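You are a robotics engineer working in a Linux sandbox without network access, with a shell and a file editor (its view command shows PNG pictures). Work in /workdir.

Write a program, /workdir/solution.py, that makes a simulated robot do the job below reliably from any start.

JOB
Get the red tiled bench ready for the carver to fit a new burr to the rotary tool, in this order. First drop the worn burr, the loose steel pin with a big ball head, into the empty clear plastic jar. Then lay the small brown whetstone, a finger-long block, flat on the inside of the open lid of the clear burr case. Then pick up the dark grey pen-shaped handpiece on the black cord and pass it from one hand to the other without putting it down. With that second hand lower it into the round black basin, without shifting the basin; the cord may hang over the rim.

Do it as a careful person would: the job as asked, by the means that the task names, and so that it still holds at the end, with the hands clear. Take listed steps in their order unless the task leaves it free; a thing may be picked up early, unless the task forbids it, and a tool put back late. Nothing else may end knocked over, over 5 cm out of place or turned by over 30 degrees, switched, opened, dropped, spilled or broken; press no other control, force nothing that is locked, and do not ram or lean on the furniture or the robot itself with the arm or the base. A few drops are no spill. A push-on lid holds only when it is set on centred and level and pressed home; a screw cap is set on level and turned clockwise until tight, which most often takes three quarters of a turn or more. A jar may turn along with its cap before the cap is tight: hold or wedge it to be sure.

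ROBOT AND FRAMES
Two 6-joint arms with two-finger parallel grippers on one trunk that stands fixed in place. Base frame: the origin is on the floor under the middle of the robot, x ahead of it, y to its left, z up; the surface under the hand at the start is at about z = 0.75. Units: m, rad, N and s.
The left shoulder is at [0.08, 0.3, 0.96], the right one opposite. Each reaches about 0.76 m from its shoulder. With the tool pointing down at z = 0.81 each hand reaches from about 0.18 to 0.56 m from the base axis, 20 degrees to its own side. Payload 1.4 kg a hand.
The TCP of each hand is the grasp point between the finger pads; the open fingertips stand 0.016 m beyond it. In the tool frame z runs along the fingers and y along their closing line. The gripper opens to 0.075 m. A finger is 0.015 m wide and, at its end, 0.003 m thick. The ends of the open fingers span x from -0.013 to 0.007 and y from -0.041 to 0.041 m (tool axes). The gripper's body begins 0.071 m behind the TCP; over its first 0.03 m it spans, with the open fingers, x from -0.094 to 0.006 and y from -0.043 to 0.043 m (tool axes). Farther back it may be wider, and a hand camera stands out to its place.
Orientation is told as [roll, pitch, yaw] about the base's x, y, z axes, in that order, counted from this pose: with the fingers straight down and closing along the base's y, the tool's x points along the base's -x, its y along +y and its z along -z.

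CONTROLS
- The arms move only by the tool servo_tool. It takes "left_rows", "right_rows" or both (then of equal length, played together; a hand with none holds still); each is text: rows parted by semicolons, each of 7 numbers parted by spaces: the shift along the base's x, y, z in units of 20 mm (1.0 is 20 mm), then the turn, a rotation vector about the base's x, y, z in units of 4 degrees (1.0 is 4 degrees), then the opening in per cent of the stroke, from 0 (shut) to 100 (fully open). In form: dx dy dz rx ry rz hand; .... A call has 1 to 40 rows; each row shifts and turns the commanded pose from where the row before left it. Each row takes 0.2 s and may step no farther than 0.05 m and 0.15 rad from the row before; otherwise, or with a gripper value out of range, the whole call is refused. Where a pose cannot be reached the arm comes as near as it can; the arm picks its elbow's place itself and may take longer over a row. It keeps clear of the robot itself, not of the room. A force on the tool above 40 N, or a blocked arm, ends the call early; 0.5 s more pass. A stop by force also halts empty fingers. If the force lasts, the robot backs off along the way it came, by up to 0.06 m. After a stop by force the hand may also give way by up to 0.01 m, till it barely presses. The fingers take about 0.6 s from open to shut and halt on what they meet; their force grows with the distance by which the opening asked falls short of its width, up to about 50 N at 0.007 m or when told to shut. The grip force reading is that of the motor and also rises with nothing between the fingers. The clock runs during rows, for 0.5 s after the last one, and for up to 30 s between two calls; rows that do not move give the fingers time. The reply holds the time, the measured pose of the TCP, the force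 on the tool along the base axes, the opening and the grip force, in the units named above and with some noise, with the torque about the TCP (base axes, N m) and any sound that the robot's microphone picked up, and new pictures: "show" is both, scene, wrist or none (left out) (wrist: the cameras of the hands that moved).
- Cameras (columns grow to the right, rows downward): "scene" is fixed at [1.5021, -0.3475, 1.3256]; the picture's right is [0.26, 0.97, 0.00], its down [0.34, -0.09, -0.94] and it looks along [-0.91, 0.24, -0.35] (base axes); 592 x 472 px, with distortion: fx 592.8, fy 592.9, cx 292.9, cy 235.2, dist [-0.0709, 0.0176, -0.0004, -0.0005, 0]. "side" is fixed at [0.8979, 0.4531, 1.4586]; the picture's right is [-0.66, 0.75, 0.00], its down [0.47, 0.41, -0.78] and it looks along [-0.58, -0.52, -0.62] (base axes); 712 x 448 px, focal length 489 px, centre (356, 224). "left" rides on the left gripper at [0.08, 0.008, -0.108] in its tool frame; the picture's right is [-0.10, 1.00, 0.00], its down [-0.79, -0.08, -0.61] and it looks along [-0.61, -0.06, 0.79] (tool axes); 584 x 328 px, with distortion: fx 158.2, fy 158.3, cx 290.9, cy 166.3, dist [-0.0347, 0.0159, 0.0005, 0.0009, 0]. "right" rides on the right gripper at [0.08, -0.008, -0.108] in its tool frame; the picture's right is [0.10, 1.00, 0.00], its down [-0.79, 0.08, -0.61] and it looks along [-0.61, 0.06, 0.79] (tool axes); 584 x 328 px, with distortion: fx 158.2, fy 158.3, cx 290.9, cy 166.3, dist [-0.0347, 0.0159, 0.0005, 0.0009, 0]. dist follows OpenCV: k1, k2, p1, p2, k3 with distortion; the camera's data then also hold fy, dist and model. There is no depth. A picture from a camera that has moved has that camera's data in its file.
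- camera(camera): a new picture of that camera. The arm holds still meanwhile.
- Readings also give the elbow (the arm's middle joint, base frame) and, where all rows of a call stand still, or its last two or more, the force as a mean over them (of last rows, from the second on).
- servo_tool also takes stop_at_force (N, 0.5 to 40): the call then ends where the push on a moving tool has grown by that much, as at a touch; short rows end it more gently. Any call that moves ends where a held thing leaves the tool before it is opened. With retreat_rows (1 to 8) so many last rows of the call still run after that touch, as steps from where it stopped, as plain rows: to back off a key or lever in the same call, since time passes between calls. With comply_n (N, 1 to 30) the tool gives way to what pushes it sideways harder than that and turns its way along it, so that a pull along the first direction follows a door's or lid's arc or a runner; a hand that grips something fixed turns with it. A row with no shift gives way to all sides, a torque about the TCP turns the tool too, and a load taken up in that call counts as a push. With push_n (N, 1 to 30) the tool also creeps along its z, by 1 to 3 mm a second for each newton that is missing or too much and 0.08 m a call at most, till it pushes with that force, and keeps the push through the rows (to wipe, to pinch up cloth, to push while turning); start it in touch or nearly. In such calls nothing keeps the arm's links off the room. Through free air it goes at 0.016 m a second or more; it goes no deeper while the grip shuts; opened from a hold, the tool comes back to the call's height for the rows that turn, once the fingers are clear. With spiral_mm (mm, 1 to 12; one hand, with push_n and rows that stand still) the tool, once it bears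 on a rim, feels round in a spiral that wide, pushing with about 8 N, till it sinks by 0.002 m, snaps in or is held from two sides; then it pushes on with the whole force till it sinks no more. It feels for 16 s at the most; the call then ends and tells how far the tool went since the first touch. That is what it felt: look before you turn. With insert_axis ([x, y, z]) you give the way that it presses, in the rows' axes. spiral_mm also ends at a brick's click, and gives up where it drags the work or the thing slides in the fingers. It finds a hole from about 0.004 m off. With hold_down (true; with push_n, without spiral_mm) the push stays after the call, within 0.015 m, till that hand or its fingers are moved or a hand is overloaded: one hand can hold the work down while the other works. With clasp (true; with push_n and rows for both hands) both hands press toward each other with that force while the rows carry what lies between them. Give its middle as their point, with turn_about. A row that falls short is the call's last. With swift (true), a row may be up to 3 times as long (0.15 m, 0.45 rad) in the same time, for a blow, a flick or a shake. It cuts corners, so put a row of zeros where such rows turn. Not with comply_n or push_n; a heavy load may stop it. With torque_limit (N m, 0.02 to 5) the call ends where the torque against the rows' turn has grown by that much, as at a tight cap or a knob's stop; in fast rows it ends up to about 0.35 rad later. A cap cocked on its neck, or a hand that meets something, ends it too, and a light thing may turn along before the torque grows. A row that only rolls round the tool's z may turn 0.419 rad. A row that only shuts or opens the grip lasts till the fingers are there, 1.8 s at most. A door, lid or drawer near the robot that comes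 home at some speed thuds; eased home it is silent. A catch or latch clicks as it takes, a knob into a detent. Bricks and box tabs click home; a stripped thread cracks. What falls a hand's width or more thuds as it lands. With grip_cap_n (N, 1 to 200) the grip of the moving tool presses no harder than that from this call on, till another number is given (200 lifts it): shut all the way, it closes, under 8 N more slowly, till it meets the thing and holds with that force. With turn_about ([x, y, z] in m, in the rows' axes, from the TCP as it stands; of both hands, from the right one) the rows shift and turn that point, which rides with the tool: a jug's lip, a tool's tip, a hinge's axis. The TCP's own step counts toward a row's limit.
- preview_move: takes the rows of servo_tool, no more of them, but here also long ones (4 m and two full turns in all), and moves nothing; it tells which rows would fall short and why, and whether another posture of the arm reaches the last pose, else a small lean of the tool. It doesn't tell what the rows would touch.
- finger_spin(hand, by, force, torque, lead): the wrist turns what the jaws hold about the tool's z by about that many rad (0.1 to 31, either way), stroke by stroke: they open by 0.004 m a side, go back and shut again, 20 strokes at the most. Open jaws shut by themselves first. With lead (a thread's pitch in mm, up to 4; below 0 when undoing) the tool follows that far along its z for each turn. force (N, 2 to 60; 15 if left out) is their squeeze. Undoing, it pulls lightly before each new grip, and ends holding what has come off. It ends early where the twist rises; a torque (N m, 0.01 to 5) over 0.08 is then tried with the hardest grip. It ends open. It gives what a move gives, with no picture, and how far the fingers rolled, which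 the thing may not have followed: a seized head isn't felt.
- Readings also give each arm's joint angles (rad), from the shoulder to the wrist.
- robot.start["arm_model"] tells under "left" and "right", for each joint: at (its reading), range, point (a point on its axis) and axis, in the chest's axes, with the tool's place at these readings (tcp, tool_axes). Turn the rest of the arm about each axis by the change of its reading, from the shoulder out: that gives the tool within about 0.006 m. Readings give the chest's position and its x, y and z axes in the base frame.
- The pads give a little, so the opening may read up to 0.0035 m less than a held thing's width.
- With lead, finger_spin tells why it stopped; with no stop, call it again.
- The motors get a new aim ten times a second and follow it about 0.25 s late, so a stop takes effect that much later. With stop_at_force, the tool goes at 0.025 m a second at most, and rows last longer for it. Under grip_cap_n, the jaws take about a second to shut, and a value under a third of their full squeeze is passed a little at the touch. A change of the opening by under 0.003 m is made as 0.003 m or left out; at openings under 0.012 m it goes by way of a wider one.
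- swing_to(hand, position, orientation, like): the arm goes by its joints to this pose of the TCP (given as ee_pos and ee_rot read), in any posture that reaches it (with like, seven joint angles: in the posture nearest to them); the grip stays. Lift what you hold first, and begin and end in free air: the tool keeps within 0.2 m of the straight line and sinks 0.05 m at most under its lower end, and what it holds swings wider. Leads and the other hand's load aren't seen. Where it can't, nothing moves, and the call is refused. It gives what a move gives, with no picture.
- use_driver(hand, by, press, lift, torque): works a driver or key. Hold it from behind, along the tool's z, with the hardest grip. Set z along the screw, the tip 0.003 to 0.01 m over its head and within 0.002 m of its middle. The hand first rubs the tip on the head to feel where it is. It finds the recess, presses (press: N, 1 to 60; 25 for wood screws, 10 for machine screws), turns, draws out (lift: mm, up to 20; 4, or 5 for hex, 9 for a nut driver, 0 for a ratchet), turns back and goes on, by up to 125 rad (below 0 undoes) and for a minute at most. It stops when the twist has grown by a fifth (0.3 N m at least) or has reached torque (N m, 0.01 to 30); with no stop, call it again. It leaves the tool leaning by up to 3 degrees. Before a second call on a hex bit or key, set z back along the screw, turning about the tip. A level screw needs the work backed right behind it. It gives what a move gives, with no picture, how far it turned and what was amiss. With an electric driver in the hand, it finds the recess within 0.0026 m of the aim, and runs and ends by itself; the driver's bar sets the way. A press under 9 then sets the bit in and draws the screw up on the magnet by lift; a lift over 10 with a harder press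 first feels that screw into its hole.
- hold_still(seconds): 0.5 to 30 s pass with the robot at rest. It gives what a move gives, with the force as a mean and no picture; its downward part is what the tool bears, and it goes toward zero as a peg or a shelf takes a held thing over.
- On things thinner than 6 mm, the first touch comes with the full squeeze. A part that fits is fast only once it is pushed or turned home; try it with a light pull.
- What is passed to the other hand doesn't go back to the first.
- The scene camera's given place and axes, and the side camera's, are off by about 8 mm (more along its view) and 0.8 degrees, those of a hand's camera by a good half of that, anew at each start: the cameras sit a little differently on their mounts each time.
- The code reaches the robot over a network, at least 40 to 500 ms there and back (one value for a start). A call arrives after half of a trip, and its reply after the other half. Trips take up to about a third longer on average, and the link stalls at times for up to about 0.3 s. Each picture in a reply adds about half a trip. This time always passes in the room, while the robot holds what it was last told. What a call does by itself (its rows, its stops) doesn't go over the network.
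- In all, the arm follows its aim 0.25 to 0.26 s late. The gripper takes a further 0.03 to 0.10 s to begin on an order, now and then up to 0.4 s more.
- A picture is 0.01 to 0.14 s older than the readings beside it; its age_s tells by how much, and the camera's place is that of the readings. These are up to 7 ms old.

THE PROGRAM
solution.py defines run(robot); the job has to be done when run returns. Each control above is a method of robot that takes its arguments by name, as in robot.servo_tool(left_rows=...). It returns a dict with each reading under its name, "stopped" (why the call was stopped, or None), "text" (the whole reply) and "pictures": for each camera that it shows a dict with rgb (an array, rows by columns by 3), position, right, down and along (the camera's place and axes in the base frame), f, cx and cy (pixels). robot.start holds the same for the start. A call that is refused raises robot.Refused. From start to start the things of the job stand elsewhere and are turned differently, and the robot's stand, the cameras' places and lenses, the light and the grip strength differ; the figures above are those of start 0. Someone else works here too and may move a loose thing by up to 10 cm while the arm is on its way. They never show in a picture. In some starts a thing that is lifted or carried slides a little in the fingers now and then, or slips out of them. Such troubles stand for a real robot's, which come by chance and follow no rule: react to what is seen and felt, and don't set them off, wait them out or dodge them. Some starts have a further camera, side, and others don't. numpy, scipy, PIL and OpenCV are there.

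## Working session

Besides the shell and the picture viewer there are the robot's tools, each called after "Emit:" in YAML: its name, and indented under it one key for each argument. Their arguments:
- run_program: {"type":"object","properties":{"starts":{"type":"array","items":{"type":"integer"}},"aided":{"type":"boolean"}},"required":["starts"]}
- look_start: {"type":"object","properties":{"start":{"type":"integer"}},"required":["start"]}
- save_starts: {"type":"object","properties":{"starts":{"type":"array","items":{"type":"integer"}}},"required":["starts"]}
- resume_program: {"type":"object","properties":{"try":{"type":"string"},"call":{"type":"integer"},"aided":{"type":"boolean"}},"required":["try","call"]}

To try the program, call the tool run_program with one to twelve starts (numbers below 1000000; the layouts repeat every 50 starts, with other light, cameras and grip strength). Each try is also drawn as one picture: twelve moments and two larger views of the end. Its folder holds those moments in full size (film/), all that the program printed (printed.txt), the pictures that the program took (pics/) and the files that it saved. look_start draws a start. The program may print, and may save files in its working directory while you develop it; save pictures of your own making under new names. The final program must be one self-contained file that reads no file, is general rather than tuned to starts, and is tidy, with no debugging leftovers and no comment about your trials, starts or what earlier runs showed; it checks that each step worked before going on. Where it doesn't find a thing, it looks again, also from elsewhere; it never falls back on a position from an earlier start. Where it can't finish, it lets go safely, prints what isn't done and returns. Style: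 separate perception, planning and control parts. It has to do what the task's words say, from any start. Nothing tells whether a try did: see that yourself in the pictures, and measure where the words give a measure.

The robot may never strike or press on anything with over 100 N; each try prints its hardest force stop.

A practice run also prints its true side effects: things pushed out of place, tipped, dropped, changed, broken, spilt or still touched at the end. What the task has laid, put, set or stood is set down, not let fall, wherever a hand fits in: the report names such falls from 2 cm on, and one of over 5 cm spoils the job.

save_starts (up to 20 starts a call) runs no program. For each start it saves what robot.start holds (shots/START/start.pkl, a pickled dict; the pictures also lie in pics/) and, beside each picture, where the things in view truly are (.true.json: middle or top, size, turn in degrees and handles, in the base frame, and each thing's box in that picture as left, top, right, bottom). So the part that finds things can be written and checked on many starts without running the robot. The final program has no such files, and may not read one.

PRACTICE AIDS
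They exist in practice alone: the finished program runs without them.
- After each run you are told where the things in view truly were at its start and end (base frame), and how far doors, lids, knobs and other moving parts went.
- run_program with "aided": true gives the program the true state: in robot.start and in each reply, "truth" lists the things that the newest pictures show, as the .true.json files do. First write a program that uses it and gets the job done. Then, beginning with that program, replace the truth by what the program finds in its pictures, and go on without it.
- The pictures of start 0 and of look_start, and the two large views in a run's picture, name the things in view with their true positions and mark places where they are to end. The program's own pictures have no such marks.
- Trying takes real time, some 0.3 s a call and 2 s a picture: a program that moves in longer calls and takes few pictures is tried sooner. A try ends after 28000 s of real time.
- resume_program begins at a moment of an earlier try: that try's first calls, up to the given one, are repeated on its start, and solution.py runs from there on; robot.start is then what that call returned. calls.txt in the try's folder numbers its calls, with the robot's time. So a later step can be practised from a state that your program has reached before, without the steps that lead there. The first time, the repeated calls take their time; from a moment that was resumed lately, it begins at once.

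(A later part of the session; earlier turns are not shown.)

```bash
cd /workdir && wc -l src/*.py dev/*.py && cat runs/006_start50/notes.txt | head -80 && echo ------- && cat runs/006_start56/notes.txt | head -60
```

```text
  179 src/a_head.py
  345 src/b_perc.py
  238 src/c_plan.py
  165 src/d_ctrl.py
  259 src/e_job.py
   96 dev/aided1.py
  106 dev/aided2.py
   38 dev/base.py
   69 dev/common.py
   34 dev/ev.py
   16 dev/rec.py
   66 dev/tail.py
 1611 total
mount [-2.9 -0.  -2.1]
mount [-2.2 -2.4 -1.5]
12 search basin [0.513 0.014] 0 s=0.91 rise=1 err=[-7. -6.] 0
12 search lid [0.509 0.231] -1 s=0.95 rise=0 err=[-4.  1.] -1
12 search handpiece [ 0.532 -0.212] -1 s=0.90 rise=0 err=[-8. -2.] -1
12 search jar [ 0.493 -0.349] 0 s=0.84 rise=3 err=[-7.  1.] 0
12 search bottle [0.445 0.431] 0 s=0.77 rise=0 err=[ -5. -19.] 0
12 search stone [0.318 0.267] -86 s=0.96 rise=0 err=[-4.  2.] -0
12 search burr NONE
mount [-3.   0.  -2.1]
mount [-2.2 -2.4 -1.5]
32 search basin [0.514 0.014] 0 s=0.93 rise=1 err=[-6. -6.] 0
32 search lid [0.509 0.231] -1 s=0.95 rise=0 err=[-4.  1.] -1
32 search handpiece [ 0.532 -0.212] -1 s=0.90 rise=0 err=[-8. -2.] -1
32 search jar [ 0.494 -0.349] 0 s=0.85 rise=2 err=[-6.  1.] 0
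32 search bottle [0.443 0.447] 0 s=0.97 rise=0 err=[-7. -3.] 0
32 search stone [0.318 0.267] -86 s=0.96 rise=0 err=[-4.  2.] -0
32 search burr [ 0.399 -0.175] 2 s=0.98 rise=0 err=[-7. -5.] 2
34 track burr pick/find [ 0.4   -0.171] 2 s=0.99 rise=0 err=[-6. -1.] 2
36 track burr pick/home_in [ 0.404 -0.17 ] 2 s=0.99 rise=0 err=[-2. -0.] 2
49 track burr pick [ 0.405 -0.171] 4 s=0.99 rise=0 err=[-1. -1.] 4
52 slid burr [ 1.  0. 16.] by -2.7 op 0.0015
54 track jar find [ 0.495 -0.351] 0 s=0.82 rise=2 err=[-5. -1.] 0
56 slid burr [ 0.  0. 16.] by 0.3 op 0.0015
56 track jar home_in/look_past_load [ 0.498 -0.351] 0 s=0.72 rise=-1 err=[-2. -1.] 0
60 slid burr [ 0.  0. 16.] by 0.3 op 0.0015
60 track jar look_past_load NONE
63 in jar 1.0
67 track lid find [0.509 0.229] -1 s=0.97 rise=0 err=[-4. -1.] -1
69 track stone pick/find [0.32  0.269] -86 s=0.97 rise=0 err=[-2.  4.] -0
71 track stone pick/home_in [0.321 0.268] -85 s=0.98 rise=0 err=[-1.  3.] 1
82 track stone pick [0.321 0.268] -85 s=0.95 rise=0 err=[-1.  3.] 1
85 slid stone [ 0. -0. 16.] by -0.5 op 0.0274
86 STOP stone_onto_lid/home_in stopped in row 7 (left hand): the held thing left the tool; the commanded pose is now the measured one
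86 RECOVER Setback('the left arm stopped: stopped in row 7 (left hand): the held thing left the tool; the commanded pose is now the measured one')
95 track lid find [0.508 0.23 ] -1 s=0.97 rise=0 err=[-5. -0.] -1
97 track stone pick/find [0.291 0.285] -96 s=0.93 rise=0 err=[-1.  0.] 2
99 track stone pick/home_in [0.291 0.283] -95 s=0.91 rise=0 err=[-1. -2.] 3
110 track stone pick [0.292 0.282] -96 s=0.98 rise=0 err=[-0. -3.] 2
113 slid stone [-2. -0. 16.] by 1.6 op 0.0274
116 slid stone [-2. -0. 16.] by unseen op 0.027
116 track lid home_in/look_past_load [0.513 0.231] -2 s=0.67 rise=0 err=[-0.  1.] -2
126 slid stone [ 5.  0. 15.] by -6.8 op 0.027
126 track lid look_past_load [0.549 0.231] -10 s=0.57 rise=0 err=[36.  1.] -10
126 RECOVER Setback('the lid has moved')
132 slid stone [ 5.  0. 15.] by unseen op 0.027
132 track lid home_in/look_past_load [0.511 0.23 ] -0 s=0.77 rise=0 err=[-2.  0.] -0
134 slid stone [ 5.  0. 15.] by unseen op 0.027
134 track lid home_in/look_past_load [0.513 0.23 ] -3 s=0.67 rise=0 err=[-0. -0.] -3
141 slid stone [ 6.  0. 15.] by -1.4 op 0.027
141 track lid look_past_load [0.551 0.23 ] -10 s=0.58 rise=0 err=[38.  0.] -10
141 RECOVER Setback('the lid has moved')
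147 slid stone [ 6.  0. 15.] by unseen op 0.027
147 track lid home_in/look_past_load [0.511 0.231] 0 s=0.77 rise=0 err=[-2.  1.] 0
149 slid stone [ 6.  0. 15.] by unseen op 0.027
149 track lid home_in/look_past_load [0.512 0.231] -4 s=0.65 rise=0 err=[-1.  1.] -4
156 slid stone [ 6.  0. 15.] by unseen op 0.027
156 track lid look_past_load [0.55  0.232] -11 s=0.59 rise=0 err=[37.  2.] -11
156 RECOVER Setback('the lid has moved')
162 slid stone [ 6.  0. 15.] by unseen op 0.027
162 track lid home_in/look_past_load [0.511 0.231] 0 s=0.76 rise=0 err=[-2.  1.] 0
164 slid stone [ 6.  0. 15.] by unseen op 0.027
164 track lid home_in/look_past_load [0.512 0.23 ] -4 s=0.66 rise=0 err=[-1.  0.] -4
171 slid stone [ 6.  0. 15.] by unseen op 0.027
171 track lid look_past_load [0.549 0.232] -11 s=0.60 rise=0 err=[36.  2.] -11
171 RECOVER Setback('the lid has moved')
177 slid stone [ 6.  0. 15.] by unseen op 0.027
177 track lid home_in/look_past_load [0.511 0.231] 0 s=0.77 rise=0 err=[-2.  1.] 0
179 slid stone [ 6.  0. 15.] by unseen op 0.027
179 track lid home_in/look_past_load [0.512 0.231] -4 s=0.66 rise=0 err=[-1.  1.] -4
186 slid stone [ 6.  0. 15.] by unseen op 0.027
186 track lid look_past_load [0.55  0.231] -11 s=0.59 rise=0 err=[37.  1.] -11
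186 RECOVER Setback('the lid has moved')
200 RECOVER None
time 359.1 calls 207
-------
mount [ 1.1 -3.2 -1. ]
mount [3.8 0.  1.3]
12 search basin [0.47  0.017] 0 s=0.75 rise=6 err=[-0. -3.] 0
12 search lid [0.444 0.221] 3 s=0.96 rise=0 err=[-19.  -9.] 3
12 search handpiece [ 0.499 -0.204] 3 s=0.91 rise=0 err=[9. 6.] 3
12 search jar [ 0.462 -0.342] 0 s=0.86 rise=-3 err=[12.  8.] 0
12 search bottle [0.364 0.43 ] 0 s=0.92 rise=0 err=[-36. -20.] 0
12 search stone [0.313 0.321] 18 s=0.96 rise=0 err=[-21. -13.] 4
12 search burr [ 0.357 -0.168] 6 s=0.96 rise=0 err=[1. 2.] 6
14 track burr pick/find [ 0.359 -0.159] 5 s=0.98 rise=0 err=[ 3. 11.] 5
16 track burr pick/home_in [ 0.358 -0.161] 6 s=0.98 rise=0 err=[2. 9.] 6
29 track burr pick [ 0.357 -0.161] 11 s=0.98 rise=0 err=[1. 9.] 11
32 slid burr [ 7. -0. 14.] by -9.6 op 0.0016
34 track jar find [ 0.453 -0.354] 0 s=0.87 rise=-1 err=[ 3. -4.] 0
36 slid burr [ 6. -0. 15.] by 1.1 op 0.0016
36 track jar home_in/look_past_load [ 0.454 -0.356] 0 s=0.67 rise=4 err=[ 4. -6.] 0
40 slid burr [ 3. -0. 15.] by 3.9 op 0.0016
40 track jar look_past_load NONE
43 in jar 1.0
47 track lid find [0.448 0.226] 3 s=0.97 rise=0 err=[-15.  -4.] 3
49 track stone pick/find [0.321 0.323] 19 s=0.96 rise=0 err=[-13. -11.] 5
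51 track stone pick/home_in NONE
51 RECOVER Setback('the stone is out of sight')
59 track lid find [0.449 0.225] 4 s=0.96 rise=0 err=[-14.  -5.] 4
61 track stone pick/find [0.322 0.323] 19 s=0.97 rise=0 err=[-12. -11.] 5
63 track stone pick/home_in NONE
63 RECOVER Setback('the stone is out of sight')
71 track lid find [0.448 0.226] 3 s=0.96 rise=0 err=[-15.  -4.] 3
73 track stone pick/find [0.322 0.322] 20 s=0.97 rise=0 err=[-12. -12.] 6
75 track stone pick/home_in NONE
75 RECOVER Setback('the stone is out of sight')
83 track lid find [0.448 0.225] 4 s=0.97 rise=0 err=[-15.  -5.] 4
85 track stone pick/find [0.322 0.322] 19 s=0.97 rise=0 err=[-12. -12.] 5
87 track stone pick/home_in NONE
87 RECOVER Setback('the stone is out of sight')
95 track lid find [0.448 0.226] 4 s=0.97 rise=0 err=[-15.  -4.] 4
97 track stone pick/find [0.321 0.323] 19 s=0.97 rise=0 err=[-13. -11.] 5
99 track stone pick/home_in NONE
99 RECOVER Setback('the stone is out of sight')
107 track lid find [0.448 0.225] 4 s=0.97 rise=0 err=[-15.  -5.] 4
109 track stone pick/find [0.322 0.322] 19 s=0.97 rise=0 err=[-12. -12.] 5
111 track stone pick/home_in NONE
111 RECOVER Setback('the stone is out of sight')
117 RECOVER None
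time 203.4 calls 124
```

```bash
cd /workdir && cat src/a_head.py src/b_perc.py
```

```text
"""Readies the carver's bench: the worn burr into the jar, the whetstone onto the case's lid, and the
handpiece from one hand to the other and into the basin.

Everything is found with the hand cameras, and looked at again from close by before it is touched.
"""
import copy
import math
from dataclasses import dataclass

import cv2
import numpy as np
from scipy.optimize import least_squares
from scipy.spatial.transform import Rotation

# Sizes of the things (m).
BENCH_Z = 0.75
BURR_LENGTH, BURR_SHANK, BURR_BALL = 0.052, 0.003, 0.007
JAR_RADIUS, JAR_HEIGHT = 0.04, 0.094
STONE_LENGTH, STONE_WIDTH, STONE_HEIGHT = 0.078, 0.028, 0.014
LID_LENGTH, LID_WIDTH, LID_FLOOR, RACK_HEIGHT = 0.116, 0.074, 0.004, 0.04
PEN_LENGTH, PEN_RADIUS = 0.156, 0.0135
PEN_PROFILE = ([-0.065, -0.013, 0.015, 0.025], [0.008, 0.0115, 0.0125, PEN_RADIUS])
BASIN_RADIUS, BASIN_HEIGHT, BASIN_FLOOR, BASIN_FLOOR_RADIUS, BASIN_MOUTH_RADIUS = 0.113, 0.072, 0.004, 0.082, 0.102
BOTTLE_RADIUS, BOTTLE_HEIGHT = 0.018, 0.098

# What the things take up: radius and height, or the span along their x, half their width, and height.
ROUND_BULK = {"jar": (JAR_RADIUS, JAR_HEIGHT), "basin": (BASIN_RADIUS, BASIN_HEIGHT),
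              "bottle": (BOTTLE_RADIUS, BOTTLE_HEIGHT)}
OBLONG_BULK = {"burr": (-BURR_LENGTH / 2, BURR_LENGTH / 2, BURR_BALL / 2, BURR_BALL),
               "stone": (-STONE_LENGTH / 2, STONE_LENGTH / 2, STONE_WIDTH / 2, STONE_HEIGHT),
               "handpiece": (-PEN_LENGTH / 2, PEN_LENGTH / 2, PEN_RADIUS, 2 * PEN_RADIUS),
               "lid": (LID_WIDTH / 2, 1.5 * LID_WIDTH, LID_LENGTH / 2, RACK_HEIGHT)}

# The hand (m, tool frame).
STROKE = 0.075
TIP = 0.016
FINGER_DEPTH = [-0.07, -0.062, -0.045, -0.02, 0.0, TIP]
FINGER_FRONT = [-0.098, -0.098, -0.062, -0.034, -0.016, -0.008]
FINGER_THICKNESS = [0.026, 0.026, 0.022, 0.013, 0.006, 0.003]
FINGER_BACK = 0.007

DOWN = np.diag([-1.0, 1.0, -1.0])
AHEAD, LEFT, UP = np.eye(3)


class Setback(Exception):
    """An attempt at a step has failed; the step may be tried again."""


# ----------------------------------------------------------------------------------------------
# Geometry
# ----------------------------------------------------------------------------------------------

def turn(vector):
    return Rotation.from_rotvec(vector).as_matrix()


def turn_vector(matrix):
    return Rotation.from_matrix(matrix).as_rotvec()


def unit(vector):
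    return vector / np.linalg.norm(vector)


def heading(yaw):
    return np.array([math.cos(yaw), math.sin(yaw), 0.0])


def circle(count):
    return np.array([heading(2 * math.pi * k / count) for k in range(count)])


def wrapped(angle, period=2 * math.pi):
    return (angle + period / 2) % period - period / 2


def at_height(xy, z):
    return np.array([xy[0], xy[1], z])


def box_corners(xs, ys, zs):
    return np.array([(x, y, z) for x in xs for y in ys for z in zs])


def slant(yaw=0.0, pitch=0.0, roll=0.0):
    """Axes whose x is raised by pitch, which are then rolled about the level x and turned by yaw."""
    return turn(yaw * UP) @ turn(roll * AHEAD) @ turn(-pitch * LEFT)


def attitude(yaw=0.0, pitch=0.0, roll=0.0):
    """Tool axes: the fingers swing ahead by pitch, then leftward by roll, and all turns by yaw."""
    return slant(yaw, pitch, roll) @ DOWN


def lean_and_yaw(axes):
    """Splits tool axes into the shortest turn from straight down and the yaw that goes before it."""
    normal = np.cross(-UP, axes[:, 2])
    size = np.linalg.norm(normal)
    lean = normal / size * math.atan2(size, -axes[2, 2]) if size > 1e-9 else np.zeros(3)
    upright = turn(-lean) @ axes
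    return lean, math.atan2(-upright[1, 0], -upright[0, 0])


@dataclass
class Pose:
    position: np.ndarray
    axes: np.ndarray

    def to_base(self, points):
        return np.asarray(points) @ self.axes.T + self.position

    def to_local(self, points):
        return (np.asarray(points) - self.position) @ self.axes

    def __matmul__(self, local):
        """Where a pose is that is given in this one's frame."""
        return Pose(self.to_base(local.position), self.axes @ local.axes)

    @property
    def inverse(self):
        return Pose(-self.position @ self.axes, self.axes.T)

    def shifted(self, shift):
        return Pose(self.position + shift, self.axes)

    def moved(self, local_shift):
        return self.shifted(self.axes @ local_shift)

    def backed_off(self, distance):
        return self.moved(-distance * UP)

    def raised_to(self, height):
        return self.shifted(max(0.0, height - self.position[2]) * UP)

    def towards(self, other, share):
        """The tool's pose part way to another; the yaw never passes through the wrist's blind side."""
        (lean0, yaw0), (lean1, yaw1) = lean_and_yaw(self.axes), lean_and_yaw(other.axes)
        axes = turn(lean0 + share * (lean1 - lean0)) @ attitude(yaw0 + share * (yaw1 - yaw0))
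        return Pose(self.position + share * (other.position - self.position), axes)


BENCH = Pose(BENCH_Z * UP, np.eye(3))


@dataclass
class Thing:
    """A thing on a plane: its middle (x, y), the way its x points, how well it matched, and how far
    above the plane it seems to stand."""
    xy: np.ndarray
    yaw: float = 0.0
    score: float = 0.0
    rise: float = 0.0

    def on(self, plane=BENCH):
        """The frame at the middle of its foot."""
        return plane @ Pose(at_height(self.xy, self.rise), slant(self.yaw))

    def apart(self, other):
        return float(np.linalg.norm(self.xy - other.xy))


def finger_points(opening):
    """Points on the hull of each of the two fingers, in the tool frame."""
    depth = np.linspace(-0.07, TIP, 10)
    front = np.interp(depth, FINGER_DEPTH, FINGER_FRONT)
    thickness = np.interp(depth, FINGER_DEPTH, FINGER_THICKNESS)
    return [np.array([(x, side * (opening / 2 + y), z) for z, far, thick in zip(depth, front, thickness)
                      for x in np.linspace(far, FINGER_BACK, 2 + int(-far / 0.015)) for y in (0, thick)])
            for side in (-1, 1)]


def bulk_points(name):
    """Points on the hull of a thing, in its own frame."""
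    if name in ROUND_BULK:
        radius, height = ROUND_BULK[name]
        return np.vstack([radius * circle(16) + z * UP for z in (0, height)])
    back, front, half_width, height = OBLONG_BULK[name]
    return box_corners(np.linspace(back, front, 5), (-half_width, half_width), (0, height))


# ----------------------------------------------------------------------------------------------
# Perception
# ----------------------------------------------------------------------------------------------

class View:
    """A hand camera's picture, as channels in which things stand out from the red bench.

    pale is high where a pixel isn't red, whatever its brightness; dull also grows with darkness;
    busy is high on fine texture.
    """

    def __init__(self, picture, pose, opening):
        self.picture, self.pose, self.opening = picture, pose, opening
        self.axes = np.column_stack([picture[key] for key in ("right", "down", "along")])
        self.position = np.array(picture["position"], float)
        red, green, blue = cv2.split(np.log(cv2.GaussianBlur(picture["rgb"].astype(np.float32), (0, 0), 0.6) + 10))
        pale = (green + blue) / 2 - red
        busy = np.log(cv2.GaussianBlur(np.abs(red - cv2.GaussianBlur(red, (0, 0), 1.5)), (0, 0), 2.5) + 0.01)
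        self.channels = {"pale": pale, "dull": pale - 0.6 * red, "dark": -red, "bright": (green + blue) / 2,
                         "yellow": green - blue, "busy": busy}

    def pixels(self, points):
        """Where points of the base frame show; far outside the picture for those out of its field."""
        local = (points - self.position) @ self.axes
        depth = np.maximum(local[..., 2], 0.3 * np.hypot(local[..., 0], local[..., 1]) + 1e-6)
        x, y = local[..., 0] / depth, local[..., 1] / depth
        k1, k2, p1, p2, k3 = self.picture.get("dist", [0.0] * 5)
        r2 = x * x + y * y
        gain = 1 + r2 * (k1 + r2 * (k2 + r2 * k3))
        column = self.picture["f"] * (x * gain + 2 * p1 * x * y + p2 * (r2 + 2 * x * x))
        row = self.picture.get("fy", self.picture["f"]) * (y * gain + p1 * (r2 + 2 * y * y) + 2 * p2 * x * y)
        return np.stack([column + self.picture["cx"], row + self.picture["cy"]], -1)

    def sample(self, channel, points):
        """The channel at a 2-D array of points; NaN where nothing is seen."""
        return cv2.remap(self.channels[channel], self.pixels(points).astype(np.float32), None, cv2.INTER_LINEAR,
                         borderValue=math.nan)

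    def without(self, *hulls):
        """The view with the convex hulls of some sets of points blanked out."""
        mask = np.zeros(self.picture["rgb"].shape[:2], np.uint8)
        for points in hulls:
            hull = cv2.convexHull(np.round(self.pixels(points)).astype(np.int32))
            cv2.fillConvexPoly(mask, hull, 1)
            cv2.polylines(mask, [hull], True, 1, 3)
        view = copy.copy(self)
        view.channels = {name: np.where(mask, np.float32(math.nan), values) for name, values in self.channels.items()}
        return view

    def mounted(self, mount):
        """The view from where the camera really sits on the hand, with the hand blanked out."""
        view = copy.copy(self)
        view.position = self.position + self.pose.axes @ mount
        body = box_corners((-0.094, 0.008), (-0.052, 0.052), (-0.13, -0.062))
        return view.without(*[self.pose.to_base(part) for part in (body, *finger_points(self.opening))])


def camera_mount(views):
    """How far a camera sits from its given place, in the tool frame, from where it sees the open fingers."""
    ticks = np.arange(-0.018, 0.0181, 0.0012)
    shifts = box_corners(ticks, ticks, ticks)
    contrasts = []
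    for view in views:
        edges, normals = [], []
        for side in (-1, 1):
            face = side * (view.opening / 2 + 0.0007)
            for z in np.linspace(-0.02, 0.012, 6):
                edges += [(0.005, face + side * np.interp(z, FINGER_DEPTH, FINGER_THICKNESS), z),
                          (np.interp(z, FINGER_DEPTH, FINGER_FRONT), face, z)]
                normals += [(0, side, 0.6), (0, -side, 0)]
            edges += [(0.005, face + side * 0.001, TIP - 0.003)] * 2
            normals += [(0.8, 0, 0.6)] * 2
        inner, outer = (view.sample("dark", view.pose.to_base(edges + gap * np.array(normals) - shifts[:, None]))
                        for gap in (-0.0012, 0.0012))
        contrasts.append(np.nan_to_num(inner - outer))
    fit = 2 * np.tanh(np.max(contrasts, axis=0) / 0.5).sum(axis=1) - ((shifts / 0.012) ** 2).sum(axis=1)
    weights = np.exp(fit - fit.max())
    return weights @ shifts / weights.sum()


@dataclass
class Edge:
    """A stretch of a thing's outline: the channel is higher at the inner points than at the outer ones.

    With several levels the channel's least value over them counts, which leaves an upright thing's footprint.
    """
    channel: str
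    inner: np.ndarray
    outer: np.ndarray
    levels: tuple
    contrast: float
    bias: float = 0.0


@dataclass
class Outline:
    """What a thing looks like from above, how finely it is searched for, and what fit counts as found."""
    edges: list
    step: float
    least_score: float
    period: float = 0.0
    yaw_step: float = 0.0


def straight_edge(channel, start, end, inset, outset, levels, contrast, count=7):
    """An edge that runs anticlockwise round the thing."""
    points = np.linspace(start, end, count)
    normal = unit(np.array([end[1] - start[1], start[0] - end[0]]))
    return Edge(channel, points - inset * normal, points + outset * normal, levels, contrast)


def round_edges(channel, inner, outer, levels, contrast):
    return [Edge(channel, inner * arc, outer * arc, levels, contrast) for arc in np.split(circle(36)[:, :2], 4)]


def burr_outline():
    """A thin line that stops at both ends, unlike the joints between the tiles."""
    level, half = (BURR_SHANK,), BURR_LENGTH / 2 - 0.004
    edges = []
    for side in (-1, 1):
        end = np.array([(side * (half - inset), 0) for inset in (0, 0.004, 0.008)])
        beyond = end + (side * 0.017, 0)
        beside = np.vstack([beyond + (0, 0.009), beyond - (0, 0.009)])
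        edges += [straight_edge("pale", (-side * half, 0), (side * half, 0), 0, 0.0055, level, 0.15),
                  Edge("pale", end, beyond, level, 0.15),
                  Edge("pale", beside, np.vstack([beyond, beyond]), level, 0.08, bias=0.14)]
    return Outline(edges, 0.0015, 0.84, math.pi, math.radians(6))


def burr_in_jar_outline():
    half, level = BURR_LENGTH / 2 - 0.006, (BURR_BALL,)
    edges = [straight_edge("bright", (-side * half, 0), (side * half, 0), 0, 0.005, level, 0.1) for side in (-1, 1)]
    return Outline(edges, 0.0015, 0.7, math.pi, math.radians(6))


def stone_outline():
    x, y, gap = STONE_LENGTH / 2, STONE_WIDTH / 2, 0.0045
    sides = [((gap - x, -y), (x - gap, -y)), ((x - gap, y), (gap - x, y)),
             ((x, gap - y), (x, y - gap)), ((-x, y - gap), (-x, gap - y))]
    edges = [straight_edge("dull", *side, gap, gap, (0.0, STONE_HEIGHT), 0.25) for side in sides]
    return Outline(edges, 0.003, 0.68, math.pi, math.radians(7.5))


def lid_outline():
    """The lid's x points over the hinge to the tray, where the rack of burrs makes a fine texture."""
    x, y, gap, level = LID_WIDTH / 2, LID_LENGTH / 2, 0.005, (LID_FLOOR,)
    sides = [((-x, y - gap), (-x, gap - y)), ((gap - x, -y), (x + 0.02, -y)), ((x + 0.02, y), (gap - x, y))]
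    edges = [straight_edge("pale", *side, gap, gap, level, 0.15) for side in sides]
    rack = np.linspace((0.085, -0.035), (0.085, 0.035), 5)
    return Outline(edges + [Edge("busy", rack, rack - (0.09, 0), level, 0.6)], 0.004, 0.5, 2 * math.pi, math.radians(6))


def handpiece_edges(first, last):
    """The nose's end and the flanks up to a station; the handpiece's x points from its nose to its cord."""
    level = (PEN_RADIUS,)
    edges = [Edge("dull", np.array([(-0.061, 0), (-0.061, -0.003), (-0.061, 0.003)]),
                  np.array([(-0.085, 0), (-0.072, -0.008), (-0.072, 0.008)]), level, 0.4)]
    for stations in np.split(np.linspace(first, last, 12), 2):
        radii = np.interp(stations, *PEN_PROFILE)
        edges += [Edge("dull", np.column_stack([stations, side * (radii - 0.004)]),
                       np.column_stack([stations, side * (radii + 0.005)]), level, 0.4) for side in (-1, 1)]
    return edges


def handpiece_outline():
    tail = Edge("dull", np.array([(0.07, -0.007), (0.07, 0.007)]), np.array([(0.094, -0.012), (0.094, 0.012)]),
                (PEN_RADIUS,), 0.4)
    return Outline(handpiece_edges(-0.062, 0.07) + [tail], 0.003, 0.65, 2 * math.pi, math.radians(4))


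OUTLINES = {
    "basin": Outline(round_edges("dull", BASIN_RADIUS - 0.016, BASIN_RADIUS + 0.016, (BASIN_HEIGHT,), 0.6), 0.005, 0.5),
    "lid": lid_outline(),
    "handpiece": handpiece_outline(),
    "jar": Outline(round_edges("pale", JAR_RADIUS - 0.013, JAR_RADIUS + 0.007, (0.0, JAR_HEIGHT), 0.2), 0.003, 0.5),
    "bottle": Outline(round_edges("yellow", 0.004, 0.03, (0.8 * BOTTLE_HEIGHT,), 0.8), 0.003, 0.6),
    "stone": stone_outline(),
    "burr": burr_outline(),
}
BURR_IN_JAR = burr_in_jar_outline()
HANDPIECE_FRONT = Outline(handpiece_edges(-0.062, 0.0), 0.002, 0.55, 2 * math.pi, math.radians(4))
UNSEEN_FIT = 0.3


def outline_scores(view, outline, plane, xs, ys, yaws):
    """How well the outline fits at each yaw and each place of a square grid on the plane, 1 at best."""
    step = xs[1] - xs[0]
    margin = math.ceil(max(np.linalg.norm([*edge.inner, *edge.outer], axis=1).max() for edge in outline.edges) / step)
    ticks = [values[0] + step * np.arange(-margin, len(values) + margin) for values in (xs, ys)]
    ground = plane.to_base(np.concatenate(np.meshgrid(*ticks, [0.0], indexing="ij"), -1))
    plans = {(channel, levels): np.min([view.sample(channel, ground + z * plane.axes[:, 2]) for z in levels], axis=0)
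             for channel, levels in {(edge.channel, edge.levels) for edge in outline.edges}}
    scores = []
    for yaw in yaws:
        rotation = slant(yaw)[:2, :2]
        fits = []
        for edge in outline.edges:
            inner, outer = (np.array([plans[edge.channel, edge.levels][i:i + len(xs), j:j + len(ys)]
                                      for i, j in np.round(points @ rotation.T / step).astype(int) + margin])
                            for points in (edge.inner, edge.outer))
            contrast = np.tanh((inner - outer + edge.bias) / edge.contrast)
            fits.append(np.where(np.isnan(contrast), UNSEEN_FIT, contrast).mean(axis=0))
        scores.append(0.75 * np.mean(fits, axis=0) + 0.25 * np.min(fits, axis=0))
    return np.array(scores)


def locate(view, outline, around, span, yaw_doubt=math.pi, plane=BENCH):
    """The best fit of an outline on the plane, within span (along x and y) and yaw_doubt of a guess."""
    yaw_doubt = min(yaw_doubt, outline.period / 2)
    yaws = around.yaw + np.linspace(-yaw_doubt, yaw_doubt, 1 + 2 * math.ceil(yaw_doubt / (outline.yaw_step or 1)))
    xs, ys = (middle + outline.step * np.arange(-count, count + 1)
              for middle, count in zip(around.xy, np.ceil(np.ones(2) * span / outline.step)))
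    scores = outline_scores(view, outline, plane, xs, ys, yaws)
    k, i, j = np.unravel_index(scores.argmax(), scores.shape)
    ticks = outline.step * np.linspace(-3, 3, 19)
    xs, ys = xs[i] + ticks, ys[j] + ticks
    yaws = np.unique(yaws[k] + min(outline.yaw_step, yaw_doubt) * np.linspace(-1.5, 1.5, 9))
    scores = outline_scores(view, outline, plane, xs, ys, yaws)
    weights = np.exp((scores - scores.max()) / 0.025)
    weights /= weights.sum()
    return Thing(np.array([weights.sum((0, 2)) @ xs, weights.sum((0, 1)) @ ys]),
                 wrapped(weights.sum((1, 2)) @ yaws), float(scores.max()))


def fit_rim(view, name, thing):
    """Places the jar or the basin in space, by laying the circle of its rim on the picture's edges."""
    radius, height = ROUND_BULK[name]
    channel, reaches = ("pale", (0.012, 0.008, 0.006)) if name == "jar" else ("dull", (0.03, 0.02, 0.012))
    guess = thing.on().shifted(height * UP)
    normals = circle(60)
    if name == "basin":
        facing = ((view.position - guess.to_base(radius * normals)) * (normals - 0.35 * UP)).sum(axis=1) > 0
        normals = normals[~facing]
    points, steps = radius * normals, np.linspace(-1, 1, 61)

    def moved(change):
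        return guess @ Pose(change[:3] * (0.02, 0.02, 0.01), turn(0.06 * np.append(change[3:], 0)))

    def misses(change):
        return strength * ((view.pixels(moved(change).to_base(points)) - found) * across).sum(axis=1)

    best = np.zeros(5)
    for reach in reaches:
        rim = moved(best)
        spokes = rim.to_base(points[:, None] + reach * steps[:, None] * normals[:, None])
        profile = view.sample(channel, spokes)
        drop = np.nan_to_num(profile[:, :-10] - profile[:, 10:])
        found = view.pixels(spokes[np.arange(len(points)), 5 + (drop * (1 - 0.5 * steps[5:-5] ** 2)).argmax(axis=1)])
        strength = np.clip(drop.max(axis=1) / 0.2, 0, 1) * np.isfinite(profile[:, 15:-15]).all(axis=1)
        tangent = view.pixels(rim.to_base(points + 0.001 * np.cross(UP, normals))) - view.pixels(spokes[:, 30])
        across = tangent[:, ::-1] * (1, -1) / (np.linalg.norm(tangent, axis=1, keepdims=True) + 1e-9)
        best = least_squares(lambda change: np.append(np.arcsinh(misses(change) / 0.7), change), best).x
    agreeing = np.mean((strength > 0.5) & (np.abs(misses(best)) < 1.5))
    middle = moved(best).position
    return Thing(middle[:2], 0.0, (thing.score + agreeing) / 2, middle[2] - BENCH_Z - height)


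def facing(view, handpiece):
    """The handpiece's frame, rolled about its axis so that its z points at the camera."""
    axis, centre = handpiece.axes[:, 0], handpiece.to_base(PEN_RADIUS * UP)
    sideways = unit(np.cross(view.position - centre, axis))
    return Pose(centre, np.column_stack([axis, sideways, np.cross(axis, sideways)])).moved(-PEN_RADIUS * UP)


def sight_handpiece(views, guess):
    """The frame of a handpiece in the air, from views on either side of it; None if one doesn't show it."""
    stations = np.array([(-0.06, 0, PEN_RADIUS), (-0.005, 0, PEN_RADIUS)])
    for span, yaw_doubt in ((0.045, 0.6), (0.012, 0.15)):
        sightings = []
        for view in views:
            plane = facing(view, guess)
            match = locate(view, HANDPIECE_FRONT, Thing(np.zeros(2)), span, yaw_doubt, plane)
            if match.score < HANDPIECE_FRONT.least_score:
                return None
            sightings.append(match.on(plane).to_base(stations))
        nose, ring = (crossing([view.position for view in views], points) for points in np.swapaxes(sightings, 0, 1))
        axis = unit(unit(ring - nose) + 0.5 * guess.axes[:, 0])
        axes = turn(np.cross(guess.axes[:, 0], axis)) @ guess.axes
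        guess = Pose((nose + ring) / 2 - axes @ stations.mean(axis=0), axes)
    return guess


def crossing(origins, targets):
    """The point nearest to the lines from some origins through their targets."""
    across = [np.eye(3) - np.outer(ray, ray) for ray in (unit(b - a) for a, b in zip(origins, targets))]
    return np.linalg.solve(sum(across), sum(matrix @ origin for matrix, origin in zip(across, origins)))


def slid_in_hand(view, name, held):
    """Where a thing lies in the hand now, given where it lay; it can only have slid along the fingers' faces."""
    outline = HANDPIECE_FRONT if name == "handpiece" else OUTLINES[name]
    match = locate(view, outline, Thing(np.zeros(2)), (0.025, 0.002), 0.05, view.pose @ held)
    return held.moved(match.xy[0] * AHEAD) if match.score > 0.45 else held


class Scene:
    """Where the things on the bench were last seen."""

    BENCH_X = (0.2, 0.68)
    CORD_SWING = math.radians(80)

    def __init__(self):
        self.things = {}

    def others(self, *names):
        return {name: thing for name, thing in self.things.items() if name not in names}

    def _match(self, name, view, around, span, yaw_doubt):
        if name == "burr":
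            view = view.without(*[thing.on().to_base(bulk_points(other)) for other, thing in self.others(name).items()])
        thing = locate(view, OUTLINES[name], around, span, yaw_doubt)
        if name in ("jar", "basin"):
            thing = fit_rim(view, name, thing)
        return thing if thing.score >= OUTLINES[name].least_score else None

    def search(self, name, views):
        """Looks for a thing on all of the bench that the views show well; nearer sightings count more."""
        sightings = []
        for view in views:
            around = Thing(np.array([np.mean(self.BENCH_X), view.position[1]]))
            thing = self._match(name, view, around, (np.ptp(self.BENCH_X) / 2, 0.28),
                                self.CORD_SWING if name == "handpiece" else math.pi)
            if thing:
                sightings.append((thing.score - 0.4 * np.linalg.norm(thing.xy - view.position[:2]), thing))
        if sightings:
            self.things[name] = max(sightings, key=lambda sighting: sighting[0])[1]
        return bool(sightings)

    def track(self, name, view, span=0.13):
        """Looks for a thing near where it was. Returns it, or None."""
        last = self.things[name]
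        thing = self._match(name, view, Thing(last.xy, last.yaw), span, 0.7 if name in ("handpiece", "lid") else math.pi)
        if thing:
            self.things[name] = thing
        return thing

    def burr_in_jar(self, view):
        return locate(view, BURR_IN_JAR, self.things["jar"], 0.018).score >= BURR_IN_JAR.least_score

    def stone_on_lid(self):
        """Whether all corners of the whetstone lie within the lid."""
        corners = self.things["lid"].on().to_local(self.things["stone"].on().to_base(bulk_points("stone")))
        return bool((np.abs(corners[:, :2]) < (LID_WIDTH / 2 - 0.002, LID_LENGTH / 2 - 0.002)).all())
```

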